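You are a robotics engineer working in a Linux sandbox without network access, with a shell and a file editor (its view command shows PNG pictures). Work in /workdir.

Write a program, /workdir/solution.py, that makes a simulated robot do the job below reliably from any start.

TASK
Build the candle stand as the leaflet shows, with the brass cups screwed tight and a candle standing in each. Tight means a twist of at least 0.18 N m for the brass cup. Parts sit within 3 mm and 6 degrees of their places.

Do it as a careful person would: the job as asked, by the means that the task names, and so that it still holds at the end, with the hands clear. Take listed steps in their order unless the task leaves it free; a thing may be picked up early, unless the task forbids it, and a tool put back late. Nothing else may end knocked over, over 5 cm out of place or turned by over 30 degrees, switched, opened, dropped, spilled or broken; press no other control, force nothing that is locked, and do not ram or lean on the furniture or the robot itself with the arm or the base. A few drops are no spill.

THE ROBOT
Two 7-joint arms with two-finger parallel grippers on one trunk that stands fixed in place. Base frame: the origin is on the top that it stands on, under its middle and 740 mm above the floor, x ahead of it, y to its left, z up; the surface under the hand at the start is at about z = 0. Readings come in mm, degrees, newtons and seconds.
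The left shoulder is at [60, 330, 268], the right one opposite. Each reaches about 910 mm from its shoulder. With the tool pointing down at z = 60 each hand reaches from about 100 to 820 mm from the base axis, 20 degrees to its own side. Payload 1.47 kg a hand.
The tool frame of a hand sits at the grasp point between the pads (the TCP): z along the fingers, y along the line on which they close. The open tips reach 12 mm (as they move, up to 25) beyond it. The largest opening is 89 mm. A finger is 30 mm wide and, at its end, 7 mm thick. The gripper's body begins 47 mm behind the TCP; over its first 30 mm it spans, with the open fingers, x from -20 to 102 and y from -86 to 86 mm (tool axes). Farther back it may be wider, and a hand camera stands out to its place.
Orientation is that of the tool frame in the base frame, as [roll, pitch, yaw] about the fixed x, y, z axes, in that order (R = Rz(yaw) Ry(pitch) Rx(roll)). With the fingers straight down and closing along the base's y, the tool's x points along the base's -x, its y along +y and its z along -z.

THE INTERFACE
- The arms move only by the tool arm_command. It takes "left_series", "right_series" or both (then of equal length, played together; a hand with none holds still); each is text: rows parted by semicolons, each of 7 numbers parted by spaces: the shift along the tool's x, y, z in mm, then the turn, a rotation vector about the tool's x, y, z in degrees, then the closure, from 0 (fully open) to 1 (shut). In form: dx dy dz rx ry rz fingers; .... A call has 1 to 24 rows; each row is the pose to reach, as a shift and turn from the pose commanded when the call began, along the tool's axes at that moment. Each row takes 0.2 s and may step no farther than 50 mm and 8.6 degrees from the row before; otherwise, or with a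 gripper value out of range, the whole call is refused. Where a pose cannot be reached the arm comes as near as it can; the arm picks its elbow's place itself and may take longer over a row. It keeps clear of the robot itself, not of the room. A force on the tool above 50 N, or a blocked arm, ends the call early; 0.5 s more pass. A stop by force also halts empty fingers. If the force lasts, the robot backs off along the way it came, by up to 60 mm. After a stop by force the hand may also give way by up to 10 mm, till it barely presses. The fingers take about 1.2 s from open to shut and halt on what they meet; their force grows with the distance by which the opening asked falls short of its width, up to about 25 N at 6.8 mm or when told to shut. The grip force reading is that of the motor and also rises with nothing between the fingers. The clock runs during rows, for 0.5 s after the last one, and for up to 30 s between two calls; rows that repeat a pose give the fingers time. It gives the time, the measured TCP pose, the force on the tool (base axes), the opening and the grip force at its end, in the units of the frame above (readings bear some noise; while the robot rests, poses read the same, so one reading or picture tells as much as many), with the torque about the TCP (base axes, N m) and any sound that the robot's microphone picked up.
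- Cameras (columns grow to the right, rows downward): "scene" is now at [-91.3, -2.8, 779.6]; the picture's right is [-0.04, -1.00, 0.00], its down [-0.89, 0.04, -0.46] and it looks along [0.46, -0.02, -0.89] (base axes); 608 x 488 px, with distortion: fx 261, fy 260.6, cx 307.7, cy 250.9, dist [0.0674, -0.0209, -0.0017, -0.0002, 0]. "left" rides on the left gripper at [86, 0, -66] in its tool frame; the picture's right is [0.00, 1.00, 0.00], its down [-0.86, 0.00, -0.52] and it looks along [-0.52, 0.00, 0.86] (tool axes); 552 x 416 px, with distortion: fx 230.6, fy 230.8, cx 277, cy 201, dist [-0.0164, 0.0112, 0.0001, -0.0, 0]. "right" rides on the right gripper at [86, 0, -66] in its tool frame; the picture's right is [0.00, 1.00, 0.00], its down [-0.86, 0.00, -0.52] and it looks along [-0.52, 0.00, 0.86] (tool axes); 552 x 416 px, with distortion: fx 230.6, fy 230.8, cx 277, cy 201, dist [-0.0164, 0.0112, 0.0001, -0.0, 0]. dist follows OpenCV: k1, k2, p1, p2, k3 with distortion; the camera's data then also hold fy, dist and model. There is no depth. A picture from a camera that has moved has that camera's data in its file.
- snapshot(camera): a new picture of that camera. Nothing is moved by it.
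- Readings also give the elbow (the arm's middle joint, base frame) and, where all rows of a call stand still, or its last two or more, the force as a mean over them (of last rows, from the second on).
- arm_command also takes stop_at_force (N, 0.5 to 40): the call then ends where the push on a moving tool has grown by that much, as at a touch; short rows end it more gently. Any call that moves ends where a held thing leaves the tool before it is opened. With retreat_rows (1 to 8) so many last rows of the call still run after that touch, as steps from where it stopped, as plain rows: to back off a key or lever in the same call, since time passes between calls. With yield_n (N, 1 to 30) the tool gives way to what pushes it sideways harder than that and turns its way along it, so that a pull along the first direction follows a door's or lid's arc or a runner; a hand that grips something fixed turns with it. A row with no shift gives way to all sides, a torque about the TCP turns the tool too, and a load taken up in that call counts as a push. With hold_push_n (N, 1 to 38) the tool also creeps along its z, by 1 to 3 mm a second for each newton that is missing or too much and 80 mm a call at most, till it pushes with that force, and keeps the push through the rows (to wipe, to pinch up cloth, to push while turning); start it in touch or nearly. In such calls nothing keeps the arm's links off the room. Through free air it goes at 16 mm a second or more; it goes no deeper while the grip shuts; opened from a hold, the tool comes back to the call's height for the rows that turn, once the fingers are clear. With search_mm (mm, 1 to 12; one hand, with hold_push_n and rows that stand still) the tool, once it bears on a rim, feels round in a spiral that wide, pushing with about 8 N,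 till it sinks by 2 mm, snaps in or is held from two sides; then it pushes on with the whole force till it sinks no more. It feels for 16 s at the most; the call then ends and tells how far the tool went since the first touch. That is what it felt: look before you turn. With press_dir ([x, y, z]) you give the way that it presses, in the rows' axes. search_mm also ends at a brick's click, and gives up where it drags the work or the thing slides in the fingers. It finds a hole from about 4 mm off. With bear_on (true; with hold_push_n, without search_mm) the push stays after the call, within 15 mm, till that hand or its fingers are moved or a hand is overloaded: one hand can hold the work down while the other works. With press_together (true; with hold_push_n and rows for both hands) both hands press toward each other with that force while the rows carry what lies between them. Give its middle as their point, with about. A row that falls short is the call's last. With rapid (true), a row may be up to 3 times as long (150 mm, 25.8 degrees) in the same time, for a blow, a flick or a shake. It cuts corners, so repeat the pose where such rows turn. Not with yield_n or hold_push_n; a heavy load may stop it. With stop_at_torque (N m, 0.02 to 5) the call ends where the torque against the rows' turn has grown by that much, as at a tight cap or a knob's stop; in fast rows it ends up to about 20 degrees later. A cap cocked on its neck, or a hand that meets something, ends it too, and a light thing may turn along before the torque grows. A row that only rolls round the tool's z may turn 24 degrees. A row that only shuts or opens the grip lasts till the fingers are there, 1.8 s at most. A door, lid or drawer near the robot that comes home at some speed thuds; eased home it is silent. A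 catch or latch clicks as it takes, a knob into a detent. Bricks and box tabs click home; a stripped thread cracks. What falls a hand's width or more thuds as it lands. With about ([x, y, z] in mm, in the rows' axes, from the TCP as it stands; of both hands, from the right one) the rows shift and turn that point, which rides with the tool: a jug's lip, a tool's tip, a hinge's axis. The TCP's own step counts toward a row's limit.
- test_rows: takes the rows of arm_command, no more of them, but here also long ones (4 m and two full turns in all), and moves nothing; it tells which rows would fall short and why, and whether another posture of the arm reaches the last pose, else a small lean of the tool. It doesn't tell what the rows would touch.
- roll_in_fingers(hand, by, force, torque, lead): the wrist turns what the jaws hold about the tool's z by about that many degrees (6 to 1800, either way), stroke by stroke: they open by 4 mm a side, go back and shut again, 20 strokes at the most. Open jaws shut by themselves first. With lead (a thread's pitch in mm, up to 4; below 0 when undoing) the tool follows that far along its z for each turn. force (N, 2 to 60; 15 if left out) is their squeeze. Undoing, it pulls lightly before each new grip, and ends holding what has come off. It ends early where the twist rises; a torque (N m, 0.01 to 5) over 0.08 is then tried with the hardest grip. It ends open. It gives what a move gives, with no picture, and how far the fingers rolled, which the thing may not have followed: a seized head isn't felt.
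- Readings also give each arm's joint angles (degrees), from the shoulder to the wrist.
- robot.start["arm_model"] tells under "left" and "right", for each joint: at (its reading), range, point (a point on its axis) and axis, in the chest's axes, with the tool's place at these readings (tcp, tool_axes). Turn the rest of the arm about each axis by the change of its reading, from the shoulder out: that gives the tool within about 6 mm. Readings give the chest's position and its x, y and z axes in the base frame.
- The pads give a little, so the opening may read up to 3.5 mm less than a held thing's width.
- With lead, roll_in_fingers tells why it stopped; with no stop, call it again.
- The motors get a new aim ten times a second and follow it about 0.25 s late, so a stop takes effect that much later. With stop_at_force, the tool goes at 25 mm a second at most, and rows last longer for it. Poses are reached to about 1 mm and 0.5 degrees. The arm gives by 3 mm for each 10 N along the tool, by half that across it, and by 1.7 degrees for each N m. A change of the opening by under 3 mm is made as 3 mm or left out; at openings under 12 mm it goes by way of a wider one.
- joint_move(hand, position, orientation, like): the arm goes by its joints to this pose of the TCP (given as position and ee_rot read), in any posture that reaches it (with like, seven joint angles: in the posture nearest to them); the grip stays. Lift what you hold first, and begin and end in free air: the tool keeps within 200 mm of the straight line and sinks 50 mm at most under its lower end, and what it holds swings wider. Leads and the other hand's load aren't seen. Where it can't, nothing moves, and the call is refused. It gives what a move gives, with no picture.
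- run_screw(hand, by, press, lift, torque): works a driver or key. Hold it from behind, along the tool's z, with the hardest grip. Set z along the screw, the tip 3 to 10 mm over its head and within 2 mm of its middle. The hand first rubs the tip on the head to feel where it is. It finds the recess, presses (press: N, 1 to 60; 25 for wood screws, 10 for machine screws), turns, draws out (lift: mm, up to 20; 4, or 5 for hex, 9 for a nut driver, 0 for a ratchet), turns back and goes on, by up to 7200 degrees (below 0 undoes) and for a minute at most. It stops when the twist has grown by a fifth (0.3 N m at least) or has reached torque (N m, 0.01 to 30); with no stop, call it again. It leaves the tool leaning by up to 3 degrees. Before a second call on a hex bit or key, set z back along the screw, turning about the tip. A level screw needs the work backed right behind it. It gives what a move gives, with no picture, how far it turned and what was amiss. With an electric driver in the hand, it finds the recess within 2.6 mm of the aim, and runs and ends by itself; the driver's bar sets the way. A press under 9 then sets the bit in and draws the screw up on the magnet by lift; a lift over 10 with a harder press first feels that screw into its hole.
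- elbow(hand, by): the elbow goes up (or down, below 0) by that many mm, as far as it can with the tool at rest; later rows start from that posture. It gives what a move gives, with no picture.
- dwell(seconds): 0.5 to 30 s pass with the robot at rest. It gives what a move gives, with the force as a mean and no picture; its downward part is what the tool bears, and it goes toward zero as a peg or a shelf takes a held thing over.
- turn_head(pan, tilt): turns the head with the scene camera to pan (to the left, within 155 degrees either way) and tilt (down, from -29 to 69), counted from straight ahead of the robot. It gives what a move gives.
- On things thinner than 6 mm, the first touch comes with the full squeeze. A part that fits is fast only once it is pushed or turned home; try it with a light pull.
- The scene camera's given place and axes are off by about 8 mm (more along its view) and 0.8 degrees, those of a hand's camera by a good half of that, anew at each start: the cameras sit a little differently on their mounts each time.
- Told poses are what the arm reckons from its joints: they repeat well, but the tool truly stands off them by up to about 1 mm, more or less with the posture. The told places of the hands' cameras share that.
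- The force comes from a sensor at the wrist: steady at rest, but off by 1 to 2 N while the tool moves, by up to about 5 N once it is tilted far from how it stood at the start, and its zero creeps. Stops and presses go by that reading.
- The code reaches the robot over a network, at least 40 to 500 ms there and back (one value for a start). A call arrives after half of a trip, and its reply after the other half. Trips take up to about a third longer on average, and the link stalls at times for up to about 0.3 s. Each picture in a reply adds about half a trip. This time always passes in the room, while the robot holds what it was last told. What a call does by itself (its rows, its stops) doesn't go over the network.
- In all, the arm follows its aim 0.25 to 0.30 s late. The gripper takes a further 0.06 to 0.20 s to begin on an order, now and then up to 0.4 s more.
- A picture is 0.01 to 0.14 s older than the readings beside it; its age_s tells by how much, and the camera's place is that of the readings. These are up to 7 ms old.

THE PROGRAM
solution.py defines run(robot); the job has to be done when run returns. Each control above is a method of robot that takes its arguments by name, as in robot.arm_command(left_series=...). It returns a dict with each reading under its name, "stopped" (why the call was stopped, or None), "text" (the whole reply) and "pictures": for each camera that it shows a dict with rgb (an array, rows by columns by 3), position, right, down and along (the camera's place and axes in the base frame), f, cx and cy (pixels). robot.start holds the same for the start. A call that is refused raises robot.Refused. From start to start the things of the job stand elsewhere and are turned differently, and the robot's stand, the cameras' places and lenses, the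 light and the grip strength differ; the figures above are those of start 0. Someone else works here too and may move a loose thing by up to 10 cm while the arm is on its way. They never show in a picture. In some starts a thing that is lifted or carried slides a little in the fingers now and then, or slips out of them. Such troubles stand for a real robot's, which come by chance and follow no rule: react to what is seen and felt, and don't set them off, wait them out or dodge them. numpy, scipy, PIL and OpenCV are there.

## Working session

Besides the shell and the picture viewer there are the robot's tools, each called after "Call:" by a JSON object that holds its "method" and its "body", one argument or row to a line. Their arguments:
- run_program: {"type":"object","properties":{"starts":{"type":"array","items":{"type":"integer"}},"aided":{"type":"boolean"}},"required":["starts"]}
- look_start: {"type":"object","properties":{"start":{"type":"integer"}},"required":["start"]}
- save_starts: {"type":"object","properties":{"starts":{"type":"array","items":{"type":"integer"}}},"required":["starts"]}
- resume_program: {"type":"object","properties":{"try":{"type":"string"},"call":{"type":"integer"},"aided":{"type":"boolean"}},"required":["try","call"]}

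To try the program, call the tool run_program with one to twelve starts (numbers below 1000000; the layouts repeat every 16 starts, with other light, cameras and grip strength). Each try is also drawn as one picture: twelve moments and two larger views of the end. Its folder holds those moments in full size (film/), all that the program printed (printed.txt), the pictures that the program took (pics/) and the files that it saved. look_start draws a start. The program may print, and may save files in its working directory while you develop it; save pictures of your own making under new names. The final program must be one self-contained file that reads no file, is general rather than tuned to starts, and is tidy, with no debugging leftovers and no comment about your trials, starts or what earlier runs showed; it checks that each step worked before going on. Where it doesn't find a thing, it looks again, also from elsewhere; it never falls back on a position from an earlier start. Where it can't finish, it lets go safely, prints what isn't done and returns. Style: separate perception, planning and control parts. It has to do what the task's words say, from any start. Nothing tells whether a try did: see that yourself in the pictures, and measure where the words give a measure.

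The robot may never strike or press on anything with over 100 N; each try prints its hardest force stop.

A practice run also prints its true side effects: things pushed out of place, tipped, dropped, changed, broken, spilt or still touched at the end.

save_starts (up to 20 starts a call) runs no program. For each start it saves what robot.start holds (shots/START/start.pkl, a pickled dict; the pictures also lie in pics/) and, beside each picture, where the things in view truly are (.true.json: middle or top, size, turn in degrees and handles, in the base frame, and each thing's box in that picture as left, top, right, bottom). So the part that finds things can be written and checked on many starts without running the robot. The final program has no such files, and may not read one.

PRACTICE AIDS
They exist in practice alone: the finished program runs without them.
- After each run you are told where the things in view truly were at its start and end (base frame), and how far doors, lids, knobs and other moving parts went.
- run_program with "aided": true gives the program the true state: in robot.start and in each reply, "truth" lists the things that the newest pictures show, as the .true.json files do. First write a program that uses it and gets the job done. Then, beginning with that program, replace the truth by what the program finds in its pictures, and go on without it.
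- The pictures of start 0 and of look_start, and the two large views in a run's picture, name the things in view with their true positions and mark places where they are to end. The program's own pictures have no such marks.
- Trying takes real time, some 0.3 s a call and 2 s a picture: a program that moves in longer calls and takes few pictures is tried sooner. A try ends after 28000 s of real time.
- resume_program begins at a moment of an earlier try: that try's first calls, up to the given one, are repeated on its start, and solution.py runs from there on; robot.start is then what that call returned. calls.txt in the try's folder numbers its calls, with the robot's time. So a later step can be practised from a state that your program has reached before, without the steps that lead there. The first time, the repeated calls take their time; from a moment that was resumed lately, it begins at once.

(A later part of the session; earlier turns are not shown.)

```bash
cd /workdir; ls; ls runs | tail -20; wc -l src/*.py dev/*.py; cat src/a_common.py
```

```text
dev
pics
runs
shots
solution.py
src
start0
003_start0
004_start0
005_start0
005_start14
005_start7
006_start0
006_start1
006_start11
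006_start12
006_start13
006_start15
006_start2
006_start3
006_start5
006_start7
006_start8
006_start9
007_start0
007_start1
007_start4
   177 src/a_common.py
   214 src/b_vision.py
   351 src/c_detect.py
   213 src/d_world.py
   543 src/e_plan.py
   135 src/f_control.py
   432 src/g_job.py
    58 dev/ba0.py
     5 dev/build.py
    19 dev/data.py
    48 dev/f1.py
    31 dev/f2.py
    41 dev/f3.py
    31 dev/f4.py
    20 dev/f5.py
    16 dev/f6.py
    28 dev/f7.py
    33 dev/g1.py
    39 dev/hook.py
    18 dev/k1.py
    15 dev/k2.py
    14 dev/k3.py
    25 dev/kin0.py
    31 dev/lib0.py
    81 dev/lib1.py
    20 dev/m1.py
    19 dev/mont.py
    14 dev/o1.py
    26 dev/ov0.py
    10 dev/ov1.py
    51 dev/p1.py
    10 dev/t1.py
    29 dev/t2.py
    34 dev/t3.py
    70 dev/t4.py
    30 dev/t5.py
    14 dev/truth.py
  2945 total
"""Builds the candle stand: beads threaded on three rods, brass cups screwed on, candles set in.

Lengths are in mm and angles in degrees, in the robot's base frame unless said otherwise.
"""
import copy
import functools
import itertools
from dataclasses import dataclass, field

import cv2
import numpy as np
from scipy.optimize import least_squares
from scipy.spatial.distance import cdist
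from scipy.spatial.transform import Rotation

# ======================================================================================
# Geometry
# ======================================================================================

X, Y, Z = np.eye(3)


def unit(v):
    return v / max(np.linalg.norm(v), 1e-9)


def turn(vector):
    """Rotation matrix of a rotation vector."""
    return cv2.Rodrigues(np.radians(np.asarray(vector, float)))[0]


def turn_vector(matrix):
    return Rotation.from_matrix(matrix).as_rotvec(degrees=True)


def angle_between(a, b):
    return float(np.degrees(np.arccos(np.clip(unit(a) @ unit(b), -1, 1))))


def swing(a, b):
    """The shortest rotation that takes direction a to direction b."""
    normal = np.cross(a, b)
    if np.linalg.norm(normal) < 1e-6:
        normal = np.cross(a, X if abs(a[0]) < 0.9 else Y)
    return turn(unit(normal) * angle_between(a, b))


def nearest_rotation(matrix):
    u, _, vt = np.linalg.svd(np.asarray(matrix, float))
    return u @ vt


class Pose:
    """A frame: its origin p and its axes, the columns of R."""

    def __init__(self, p=(0, 0, 0), R=np.eye(3)):
        self.p = np.array(p, float)
        self.R = R

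    def __matmul__(self, other):
        return Pose(self.apply(other.p), self.R @ other.R)

    def apply(self, points):
        return np.asarray(points, float) @ self.R.T + self.p

    def local(self, points):
        return (np.asarray(points, float) - self.p) @ self.R

    def inverse(self):
        return Pose(-self.p @ self.R, self.R.T)

    def shifted(self, by):
        return Pose(self.p + by, self.R)

    def nudged(self, step):
        """Shifted by step[:3] and turned about its own origin by step[3:]."""
        return Pose(self.p + step[:3], turn(step[3:]) @ self.R)

    @property
    def axis(self):
        return self.R[:, 2]

    @property
    def tilt(self):
        return angle_between(self.axis, Z)


def lathe(*profile):
    """Points on a turned body with this (radius, height) profile."""
    a = np.linspace(0, 2 * np.pi, 40, endpoint=False)
    return np.vstack([np.c_[r * np.cos(a), r * np.sin(a), np.full(len(a), z)] for r, z in profile])


def block(xs, ys, zs):
    return np.array(list(itertools.product(xs, ys, zs)), float)


# ======================================================================================
# The kit
# ======================================================================================

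@dataclass
class Shape:
    """A body made of convex pieces; a part lies about its middle, with its bore along z."""
    paint: str
    pieces: list            # point clouds
    height: float = 0.0
    radius: float = 0.0
    bore: tuple = None      # radius and height of the dark opening on top
    two_way: bool = False   # either end may be up

    def __post_init__(self):
        self.cloud = np.vstack(self.pieces)

    def moved(self, by):
        return Shape(self.paint, [piece + by for piece in self.pieces])


SHAPES = {
    'knob': Shape('pine', [lathe((11, -17), (17.3, -13.5), (18.2, -8.5), (16.5, -3.5), (10, 1)),
                           lathe((10, 1), (8.7, 6.5)), lathe((8.7, 6.5), (11.7, 12.5), (11.6, 15.3), (8.5, 17))],
                  34, 18, (4.6, 15.6)),
    'ball': Shape('grey', [lathe((7, -18), (15.2, -13), (18.9, -6.5), (20, 0), (18.9, 6.5), (15.2, 13), (7, 18))],
                  36, 20, (4.55, 17.1), True),
    'disc': Shape('grey', [lathe((17, -10), (23.2, -5.2), (24, 0), (23.2, 5.2), (17, 10))], 20, 24, (4.55, 9.1), True),
    'cup': Shape('brass', [lathe((8.7, -18), (8.7, -8)), lathe((12, -8), (19.8, -4.7), (19.8, -3.7)),
                           lathe((13.4, -5), (13.4, 15), (14.5, 16.6))], 36, 20, (12.25, 16.6)),
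    'candle': Shape('red', [lathe((11, -55), (11, 38), (8.3, 50), (2.5, 56))], 110, 11),
}
BEADS = ('knob', 'ball', 'disc')
BOARD_TOP = 9.0
RACK_TOP, RACK_DEPTH = 29.0, 16.0
CUP_DEPTH = 20.0
THREAD_PITCH = 1.25

# The stand's frame lies in the middle of the base's top face, with x along the row of rods.
BASE_LENGTH, BASE_WIDTH, BASE_HEIGHT = 300.0, 85.0, 28.0
ROD_SPOTS = (-100.0, 0.0, 100.0)
ROD_LENGTHS = (79.0, 119.0, 79.0)
BASE = Shape('dark', [np.vstack([block((-147.5, 147.5), (-40, 40), (0, -28)),
                                 block((-150, 150), (-40, 40), (-2.5, -25.5)),
                                 block((-147.5, 147.5), (-42.5, 42.5), (-2.5, -25.5))])])


@dataclass(frozen=True)
class Seat:
    """A part's place on the stand: its rod, and how high its lower end stands over the base."""
    kind: str
    rod: int
    foot: float

    @property
    def head(self):
        return self.foot + SHAPES[self.kind].height

    @property
    def middle(self):
        return np.array([ROD_SPOTS[self.rod], 0.0, (self.foot + self.head) / 2])

    @property
    def entry(self):
        """How far above this place the part first meets its rod, or a candle its cup."""
        return CUP_DEPTH if self.kind == 'candle' else ROD_LENGTHS[self.rod] - self.foot

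    def __str__(self):
        return f"{self.kind} on the {'middle' if self.rod == 1 else 'outer'} rod"


def leaflet_seats():
    """The places of all parts, in the leaflet's order; within a step the outer rods come first."""
    steps = [('knob', 0), ('knob', 2), ('knob', 1), ('ball', 0), ('ball', 2), ('disc', 1), ('ball', 1), ('disc', 1),
             ('cup', 0), ('cup', 2), ('cup', 1), ('candle', 0), ('candle', 2), ('candle', 1)]
    seats, tops = [], [0.0, 0.0, 0.0]
    for kind, rod in steps:
        seats.append(Seat(kind, rod, tops[rod] - CUP_DEPTH * (kind == 'candle')))
        tops[rod] = seats[-1].head
    return seats
```

```bash
cd /workdir; cat src/f_control.py; cat src/g_job.py
```

```text
# ======================================================================================
# Control
# ======================================================================================

class Setback(Exception):
    """A step did not work out, so the job has to look again."""

    def __init__(self, reason, survey=False):
        super().__init__(reason)
        self.survey = survey


class Link:
    """The robot and its latest readings."""

    def __init__(self, robot):
        self.robot, self.readings = robot, robot.start

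    def call(self, control, **arguments):
        """Runs a control; returns why it was stopped, or None."""
        self.readings = getattr(self.robot, control)(**arguments)
        log_call(self, control, arguments)  #DEV
        return self.readings['stopped']


class Hand:
    """The moves of one hand. Its aim is the pose last commanded, from which the rows of a call count."""

    def __init__(self, link, side):
        self.link, self.side = link, side
        self.aim, self.closure = self.pose, 0.0

    def reading(self, name):
        return np.array(self.link.readings[f'{self.side}_{name}'], float)

    @property
    def pose(self):
        return Pose(self.reading('position'), Rotation.from_euler('xyz', self.reading('ee_rot'), degrees=True).as_matrix())

    @property
    def posture(self):
        return self.reading('joint angles')

    @property
    def opening(self):
        return float(self.reading('width'))

    def snapshot(self):
        reply = self.link.robot.snapshot(camera=self.side)
        log_shot(self, reply)  #DEV
        return Shot(reply['pictures'][self.side], self.pose, self.opening)

    def row_to(self, goal):
        return np.r_[self.aim.local(goal.p), turn_vector(self.aim.R.T @ goal.R)]

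    def series(self, rows):
        text = '; '.join(' '.join(f'{value:.3f}' for value in (*row, self.closure)) for row in rows)
        return {f'{self.side}_series': text}

    def run(self, rows, **options):
        """Plays some rows; returns why they were stopped, or None."""
        stopped = self.link.call('arm_command', **self.series(rows), **options)
        self.aim = self.aim @ Pose().nudged(rows[-1])
        if stopped or 'hold_push_n' in options or np.linalg.norm(self.aim.p - self.pose.p) > 8:
            self.aim = self.pose
        return stopped

    def can_reach(self, poses):
        reply = self.link.robot.test_rows(**self.series([self.row_to(pose) for pose in poses]))
        log('test', reply['text'][:200])  #DEV
        return f'{self.side} hand would fall short' not in reply

    def glide(self, goal, step=28.0, **options):
        """Goes straight toward a goal; returns why it was stopped, or None."""
        whole = self.row_to(goal)
        count = int(max(np.linalg.norm(whole[:3]) / step, np.linalg.norm(whole[3:]) / 7)) + 1
        for left in range(count, 0, -24):
            row = self.row_to(goal) / left
            stopped = self.run([row * k for k in range(1, min(left, 24) + 1)], **options)
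            if stopped:
                return stopped
        return None

    def move(self, goal, **options):
        """Goes straight to a goal that nothing should keep it from."""
        stopped = self.glide(goal, **options)
        if stopped or np.linalg.norm(self.pose.p - goal.p) > 4:
            raise Setback(f'the {self.side} hand did not get through ({stopped})')

    def settle(self, goal):
        """Goes to a goal, and makes up for what the arm leaves of the way."""
        self.move(goal, step=12, stop_at_force=6)
        miss = goal.p - self.pose.p
        if np.linalg.norm(miss) > 0.45:
            self.move(self.aim.shifted(miss))

    def swing(self, pose, posture):
        """Goes to a pose by the joints."""
        angles = Rotation.from_matrix(pose.R).as_euler('xyz', degrees=True)
        stopped = self.link.call('joint_move', hand=self.side, position=pose.p.tolist(), orientation=angles.tolist(),
                                 like=posture.tolist())
        self.aim = pose
        if stopped or np.linalg.norm(self.pose.p - pose.p) > 6:
            self.aim = self.pose
            raise Setback(f'the {self.side} arm did not get through ({stopped})')

    def open_to(self, opening):
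        self.closure = float(np.clip(1 - opening / FULL_OPENING, 0, 1))
        self.run([np.zeros(6)])

    def shut(self):
        self.open_to(0.0)

    def feel_in(self, direction, search):
        """Pushes lightly along a direction and lets the hole that is near lead the tool in."""
        press = (direction @ self.aim.R).tolist()
        if search:
            self.run([np.zeros(6)] * 2, hold_push_n=5, search_mm=4, press_dir=press)
        else:
            self.run([np.zeros(6)] * 7, hold_push_n=8, yield_n=1, press_dir=press)

    def roll(self, rows, lead=0.0, **options):
        """Rolls about the tool's z by so many rows, either way; returns how far it got."""
        before = self.aim
        angles = np.sign(rows) * STROKE_STEP * np.arange(1, abs(rows) + 1)
        stopped = self.run([np.array([0, 0, lead * angle / 360, 0, 0, angle]) for angle in angles], **options)
        if not stopped:
            return angles[-1], None
        return (turn_vector(before.R.T @ self.aim.R)[2] + 30) % 360 - 30, stopped

    def twist(self):
        """The torque about the tool's z."""
        return float(self.reading('torque') @ self.aim.axis)


# ======================================================================================
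# The job
# ======================================================================================

TIGHT = 0.28    # N m; the leaflet asks for 0.18 at least


@dataclass
class Load:
    """A part in a hand."""
    side: str
    kind: str
    grip: Pose
    width: float


class Job:
    def __init__(self, robot):
        self.link = Link(robot)
        self.hands = {side: Hand(self.link, side) for side in ('right', 'left')}
        self.arms = {side: Arm(side, robot.start) for side in self.hands}
        self.cameras = {side: Camera() for side in self.hands}
        self.world = World()
        self.load = None
        self.last_side = 'right'
        self.barred = {side: [] for side in self.hands}
        self.surveys = 0

    # ---- Getting about

    def obstacles(self, side, **but):
        idle = other_side(side)
        return obstacles_of(self.world, self.arms[idle].balls(self.hands[idle].posture[None], whole=True)[0], **but)

    def carried(self, side):
        return self.load if self.load and self.load.side == side else None

    def rise(self, side):
        """Takes a hand up to cruising height, at first by the way that leads out from between things."""
        hand, load = self.hands[side], self.carried(side)
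        height = self.obstacles(side).top + 20 + (hang_of(load.kind) if load else 20)
        if hand.aim.p[2] < height - 30 and way_in(hand.aim)[2] < APPROACH - 0.1:
            hand.move(hand.aim.shifted(way_in(hand.aim)))
        if hand.aim.p[2] < height - 5:
            hand.move(hand.aim.shifted(Z * (height - hand.aim.p[2])))

    def travel(self, side, pose, posture):
        """Swings an arm to a pose by a free way; tells whether there was one."""
        arm, hand, load = self.arms[side], self.hands[side], self.carried(side)
        balls, refused = load and part_balls(load.kind, load.grip), []
        self.last_side = side
        while np.abs(hand.posture - posture).max() > 6 or np.linalg.norm(hand.aim.p - pose.p) > 0.1:
            way = route(arm, hand.posture, posture, self.obstacles(side), hand.opening, balls, refused)
            if way is None or len(refused) > 3:
                return False
            try:
                for leg, q in enumerate(way, 1):
                    hand.swing(pose if leg == len(way) else arm.pose(q), q)
                break
            except self.link.robot.Refused as refusal:
                log('REFUSED', refusal, q)  #DEV
                refused.append((hand.posture, q))
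        return True

    def rest_posture(self, side, rest):
        return self.arms[side].posture(hand_pose(side, *RESTS[rest]))

    def rest(self, side, rest=0):
        if not self.travel(side, hand_pose(side, *RESTS[rest]), self.rest_posture(side, rest)):
            raise Setback(f'the {side} arm has no free way to its resting place')

    def go_to_first(self, side, dives):
        """Goes to the hover of the first of these dives that the arm can make."""
        for dive in dives[:5]:
            if self.travel(side, dive.hover, dive.posture) and self.hands[side].can_reach([dive.near, dive.goal]):
                return dive
        return None

    # ---- Looking

    def look(self, side):
        return self.cameras[side].develop(self.hands[side].snapshot())

    def look_round(self, lookouts):
        """Pictures from each hand at these lookouts, raised where something is in the way."""
        shots = {side: [] for side in self.hands}
        order = sorted(self.hands, key=lambda side: np.linalg.norm(self.hands[side].pose.p - ARM_FEET[side]))
        self.rest(order[0])
        for side in reversed(order):
            arm, hand, obstacles = self.arms[side], self.hands[side], self.obstacles(side)
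            for lookout in lookouts:
                for lift in (0, 60, 120):
                    pose = hand_pose(side, *lookout).shifted(Z * lift)
                    posture = arm.posture(pose)
                    if (posture is not None and arm.gap(posture[None], obstacles, hand.opening)[0] > 15
                            and self.travel(side, pose, posture)):
                        shots[side].append(hand.snapshot())
                        break
            self.rest(side)
        return shots

    def survey(self):
        """Finds everything on the table anew; looks from further places if something is missing."""
        world, shots = self.world, {side: [] for side in self.hands}
        self.surveys += 1
        for hand in self.hands.values():
            if hand.closure > 0:
                hand.open_to(FULL_OPENING)
        for lookouts in (LOOKOUTS, OTHER_LOOKOUTS):
            for side, taken in self.look_round(lookouts).items():
                shots[side] += taken
            if world.room is None and not self.learn_room(shots):
                continue
            views = [self.cameras[side].develop(shot) for side in shots for shot in shots[side]]
            if world.find_stand(views):
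                world.find_loose(views)
                log_world(world)  #DEV
                if not world.missing():
                    return
        if world.stand is None:
            raise Setback('the stand was not found', survey=True)

    def learn_room(self, shots):
        """Calibrates the cameras and finds the board and the walls; tells whether that worked."""
        def views():
            return [self.cameras[side].develop(shot) for side in shots for shot in shots[side]]

        for side, camera in self.cameras.items():
            camera.balance(shots[side])
        board = find_board(views())
        if board is None or not all([camera.calibrate(shots[side], board) for side, camera in self.cameras.items()]):
            return False
        log('mounts', *[c.mount for c in self.cameras.values()])  #DEV
        self.world.board = find_board(views())
        self.world.room = find_room(views(), self.world.board)
        return True

    def check_load(self):
        """Makes sure that the part is still in the fingers."""
        load = self.load
        if abs(self.hands[load.side].opening - load.width) > 0.45 * load.width:
            self.load = None
            raise Setback(f'the {load.kind} slipped out of the fingers')

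    def look_at_load(self):
        """Finds how the part lies in the fingers; returns the view of what is behind it."""
        load, hand = self.load, self.hands[self.load.side]
        self.check_load()
        view = self.look(load.side)
        grip, quality = find_held(view, hand.pose, load.kind, load.grip)
        log('held', load.kind, grip.p, grip.p - load.grip.p, 'pitch %.1f/%.1f q %.2f' % (pitch_of(load.grip), pitch_of(grip), quality), 'at', hand.pose.apply(grip.p))  #DEV
        if quality > 0.45:
            load.grip = grip
        return view.without(clouds_of(load.kind, hand.pose @ load.grip))

    def look_at_part(self, side, part, goal):
        """Checks that a part and its surroundings are as planned for; returns the dive, made to fit."""
        world, hand, before = self.world, self.hands[side], part.pose
        view = self.look(side)
        there = world.refit(view, part)
        if not there:
            world.forget(part)
        world.notice(view)
        if not there:
            raise Setback(f'the {part.kind} is not where it was')
        goal = off_ground(world.board, part.pose @ before.inverse() @ goal, hand.opening - 18)
        dive, = plan_dives(self.arms[side], [goal], way_to(part.kind, goal), self.obstacles(side, but_part=part),
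                           hand.opening, hang_of(part.kind), hand.posture, margin=0.0)
        if dive is None:
            raise Setback(f'something is in the way of the {part.kind}')
        return dive

    def check_stand(self, views, rod):
        if not self.world.track_stand(views, rod):
            raise Setback('the stand is not where it was', survey=True)

    # ---- Handling

    def choose_fetch(self, seat):
        world = self.world
        for rest in range(len(RESTS)):
            plans = []
            for side, arm in self.arms.items():
                idle = other_side(side)
                idle_arm = self.arms[idle].balls(self.rest_posture(idle, rest)[None], whole=True)[0]
                plans += [plan_fetch(arm, world, part, seat, idle_arm, rest, self.hands[side].posture, self.barred[side])
                          for part in world.loose if part.kind == seat.kind]
            if any(plans):
                return min(filter(None, plans), key=lambda plan: plan.cost + 3 * (1 - plan.part.quality))
        self.barred = {side: [] for side in self.hands}
        raise Setback(f'no {seat.kind} was found that a hand can take', survey=True)

    def take(self, fetch):
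        """Picks a loose part up and lifts it."""
        side, part, grasp, hand = fetch.side, fetch.part, fetch.grasp, self.hands[fetch.side]
        log('FETCH', part.kind, part.pose.p, 'tilt %.0f' % part.pose.tilt, side, 'cost %.1f lean %.0f pitch %.0f' % (fetch.cost, angle_between(grasp.tool.axis, -Z), pitch_of(grasp.grip)), grasp.grip.p, fetch.direct)  #DEV
        self.rest(other_side(side), fetch.rest)
        if not self.go_to_first(side, [fetch.dive]):
            self.barred[side].append(grasp.tool)
            raise Setback(f'the {side} hand cannot get at the {part.kind} that way')
        hand.open_to(grasp.opening)
        dive = self.look_at_part(side, part, grasp.tool)
        hand.move(dive.near)
        dive = self.look_at_part(side, part, dive.goal)
        try:
            if np.linalg.norm(dive.near.p - hand.aim.p) > 2:
                hand.move(dive.near)
            hand.move(dive.goal, step=5, stop_at_force=6)
            hand.shut()
            if abs(hand.opening - grasp.width + 1) > 3.5:
                hand.open_to(grasp.opening)
                raise Setback(f'the fingers did not close properly on the {part.kind}')
        except Setback:
            self.barred[side].append(grasp.tool)
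            raise
        self.world.loose.remove(part)
        self.load = Load(side, part.kind, gripped(hand.pose, part, grasp.grip), hand.opening)
        hand.move(dive.near, step=14)
        hand.move(dive.hover)
        self.check_load()

    def set_down(self):
        """Puts the part in the hand down on a free place of the board."""
        load, world = self.load, self.world
        side, hand = load.side, self.hands[load.side]
        self.look_at_load()
        dive = self.go_to_first(side, plan_set_down(self.arms[side], world, load.kind, load.grip, load.width,
                                                    self.obstacles(side), hand.posture))
        if dive is None:
            raise Setback(f'there is no place to put the {load.kind} down')
        hand.move(dive.near)
        self.check_load()
        hand.glide(dive.goal.shifted(Z * -0.5), step=4, stop_at_force=4)
        part = hand.pose @ load.grip
        hand.open_to(load.width + 16)
        self.load = None
        R = np.eye(3) if part.tilt < 15 else swing(Z, part.axis)
        world.loose.append(Sighting(load.kind, world.board.resting(SHAPES[load.kind], part.p, R), 0.9))
        hand.move(dive.near, step=14)
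        hand.move(dive.hover)

    def height_over(self, seat):
        """How far the part in the hand is above its seat."""
        home = self.world.seat_pose(seat)
        return float((self.hands[self.load.side].pose.apply(self.load.grip.p) - home.p) @ home.axis)

    def tool_over(self, seat, height):
        """The pose in which the hand holds its part this far above a seat."""
        home = self.world.seat_pose(seat)
        return aligned(self.hands[self.load.side].aim, self.load.grip, home.apply(Z * height), home.axis)

    def line_up(self, seat):
        """Holds the part just over its rod or cup, as two pictures of both show them."""
        hand, views = self.hands[self.load.side], []
        for gap in (LOOK_GAP, 3.0):
            views.append(self.look_at_load())
            self.check_stand(views, seat.rod)
            if not can_seat(seat.kind, self.load.grip):
                raise Setback(f'the {seat.kind} has slid in the fingers')
            (hand.move if gap == LOOK_GAP else hand.settle)(self.tool_over(seat, seat.entry + gap))

    def insert(self, seat):
        """Lowers the part onto its rod or into its cup, feeling for the way in if it catches."""
        load, hand, down = self.load, self.hands[self.load.side], -self.world.stand.axis
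        lowest = {'cup': 1.0, 'candle': -3.0}.get(seat.kind, release_height(seat, load.grip, load.width))
        enough = {'cup': 3.5, 'candle': 15.0}.get(seat.kind, 10.0)
        for feel in ('not', 'yielding', 'searching'):
            if feel != 'not':
                hand.feel_in(down, search=feel == 'searching')
                log('felt', feel, 'in %.1f' % (seat.entry - self.height_over(seat)))  #DEV
            if self.height_over(seat) > lowest:
                hand.glide(hand.aim.shifted(down * (self.height_over(seat) - lowest)), step=4, stop_at_force=4)
            self.check_load()
            log('insert', feel, 'in %.1f of %.1f' % (seat.entry - self.height_over(seat), seat.entry - lowest), 'off', self.world.seat_pose(seat).local(hand.pose.apply(load.grip.p))[:2])  #DEV
            if seat.entry - self.height_over(seat) > enough:
                return
        raise Setback(f'the {seat} did not go on')

    def screw(self, side, seat):
        """Runs the cup in the hand down its thread, stroke by stroke, and tightens it."""
        hand, wide = self.hands[side], HOLDS['cup'][0].width + 9
        back, forth = plan_stroke(self.arms[side], hand.posture, self.obstacles(side, but_rod=seat.rod), wide)
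        if back + forth < 3 or forth < 1:
            raise Setback('there is no room to turn the cup')
        turned, rows, zero = 0.0, forth, hand.twist()
        hand.run([np.array([0, 0, 1.0, 0, 0, 0])])
        while True:
            angle, stopped = hand.roll(rows, THREAD_PITCH, stop_at_torque=0.1)
            turned += angle
            log('stroke %.0f %.0f' % (angle, turned), 'z %.1f' % hand.pose.p[2], hand.reading('ft_force'), hand.reading('torque'), hand.opening, hand.posture.round(), stopped and stopped[:70])  #DEV
            if stopped:
                break
            if turned > 2200:
                raise Setback('the cup turns without coming tight')
            rows = back + forth
            hand.open_to(wide)
            hand.roll(-rows)
            hand.shut()
        self.tighten(side, zero)

    def tighten(self, side, zero):
        hand = self.hands[side]
        hand.run([np.array([0, 0, 2.5, 0, 0, 0])])
        for _ in range(25):
            twist = abs(hand.twist() - zero)
            log('tighten %.3f' % twist, hand.reading('ft_force'), hand.reading('torque'), 'lag %.1f' % turn_vector(hand.pose.R.T @ hand.aim.R)[2])  #DEV
            if twist >= TIGHT:
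                return
            hand.run([np.array([0, 0, 0, 0, 0, 1.5])])
        raise Setback('the cup did not come tight')

    def check_seat(self, side, seat):
        view = self.look(side)
        self.world.seated.append(seat)
        self.world.track_stand([view], seat.rod)
        quality, height = self.world.seat_rating(view, seat)
        log('SEAT', seat, 'q %.2f h %.1f' % (quality, height))  #DEV

    def mount(self, seat):
        """Brings a part to its seat, by way of the board if it cannot be taken with a fitting grip."""
        for _ in range(4):
            self.take(self.choose_fetch(seat))
            load, side, hand = self.load, self.load.side, self.hands[self.load.side]
            dive = self.go_to_first(side, plan_seating(self.arms[side], self.world, seat, load.grip, load.width,
                                                       self.obstacles(side, but_rod=seat.rod), hand.posture))
            if dive:
                break
            self.set_down()
        else:
            raise Setback(f'no grip was found with which to seat the {seat.kind}')
        self.line_up(seat)
        self.insert(seat)
        self.load = None
        if seat.kind == 'cup':
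            self.screw(side, seat)
        hand.open_to(load.width + 14)
        axis = self.world.stand.axis
        top = self.world.seat_pose(seat).apply(Z * (seat.entry + SHAPES[seat.kind].height / 2))
        hand.move(hand.aim.shifted(axis * max(0.0, (top - hand.aim.p) @ axis + 35)))
        self.check_seat(side, seat)
        self.rise(side)

    def level_stand(self):
        """If the stand hangs over the board's edge, lifts it by its middle rod and sets it flat on the board."""
        world = self.world
        if stands_firmly(world):
            return
        for place, side in itertools.product(level_places(world), sorted(self.hands, key=lambda side: -world.stand.p[1] * ARM_FEET[side][1])):
            hand = self.hands[side]
            dives = plan_stand_move(self.arms[side], world, place, self.obstacles(side, but_stand=True), hand.posture)
            if dives and self.go_to_first(side, dives[:1]):
                break
        else:
            return
        log('LEVEL', world.stand.p, place.p, side)  #DEV
        grip = world.stand.inverse() @ dives[0].goal
        hand.open_to(36)
        self.check_stand([self.look(side)], 1)
        hand.move(world.stand @ grip.shifted(Z * APPROACH))
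        hand.move(world.stand @ grip, step=5, stop_at_force=6)
        hand.shut()
        held = Pose([*world.stand.p[:2], place.p[2] + 16], swing(world.stand.axis, Z) @ world.stand.R)
        try:
            if not 4 < hand.opening < 10:
                raise Setback('the fingers did not close on the middle rod', survey=True)
            hand.move(held @ grip, step=4)
            hand.move((place @ grip).shifted(Z * 16), step=8)
        finally:
            hand.glide(hand.aim.shifted(Z * -24), step=2.5, stop_at_force=9)
            world.stand = Pose([*(hand.pose @ grip.inverse()).p[:2], place.p[2]], place.R)
            hand.open_to(36)
        hand.move(hand.aim.shifted(Z * 110))
        view = self.look(side)
        self.check_stand([view], 1)

    # ---- The whole

    def recover(self, setback):
        """Empties and raises the hands and brings the picture of the table up to date."""
        side = self.last_side
        if self.load and self.hands[self.load.side].opening < 0.55 * self.load.width:
            self.load = None
        if not self.load and self.hands[side].closure == 1:
            self.hands[side].open_to(max(self.hands[side].opening + 14, 40))
        self.rise(side)
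        if self.load:
            self.set_down()
        if self.world.stand and self.world.missing() and not setback.survey:
            self.world.notice(self.look(side))
        if setback.survey or self.world.stand is None or self.world.missing():
            self.survey()

    def persist(self, step, *arguments, tries=8):
        """Runs a step until it works; tells whether it did."""
        setback = None
        for _ in range(tries):
            try:
                if setback:
                    self.recover(setback)
                step(*arguments)
                return True
            except Setback as trouble:
                log('SETBACK', trouble)  #DEV
                setback = trouble
        print(f'Giving up: {setback}.')
        return False

    def build(self):
        if not (self.persist(self.survey, tries=2) and self.persist(self.level_stand)):
            return
        for seat in self.world.seats:
            if not self.persist(self.mount, seat):
                return

    def finish(self):
        """Lets go, takes the hands clear, and says what is not done."""
        for side in sorted(self.hands, key=lambda side: side != self.last_side):
            self.rise(side)
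            self.rest(side)
        for seat in self.world.seats:
            if seat not in self.world.seated:
                print(f'Not done: the {seat}.')


def run(robot):
    job = Job(robot)
    log_begin(job)  #DEV
    job.build()
    job.finish()
    log_end(job)  #DEV
```

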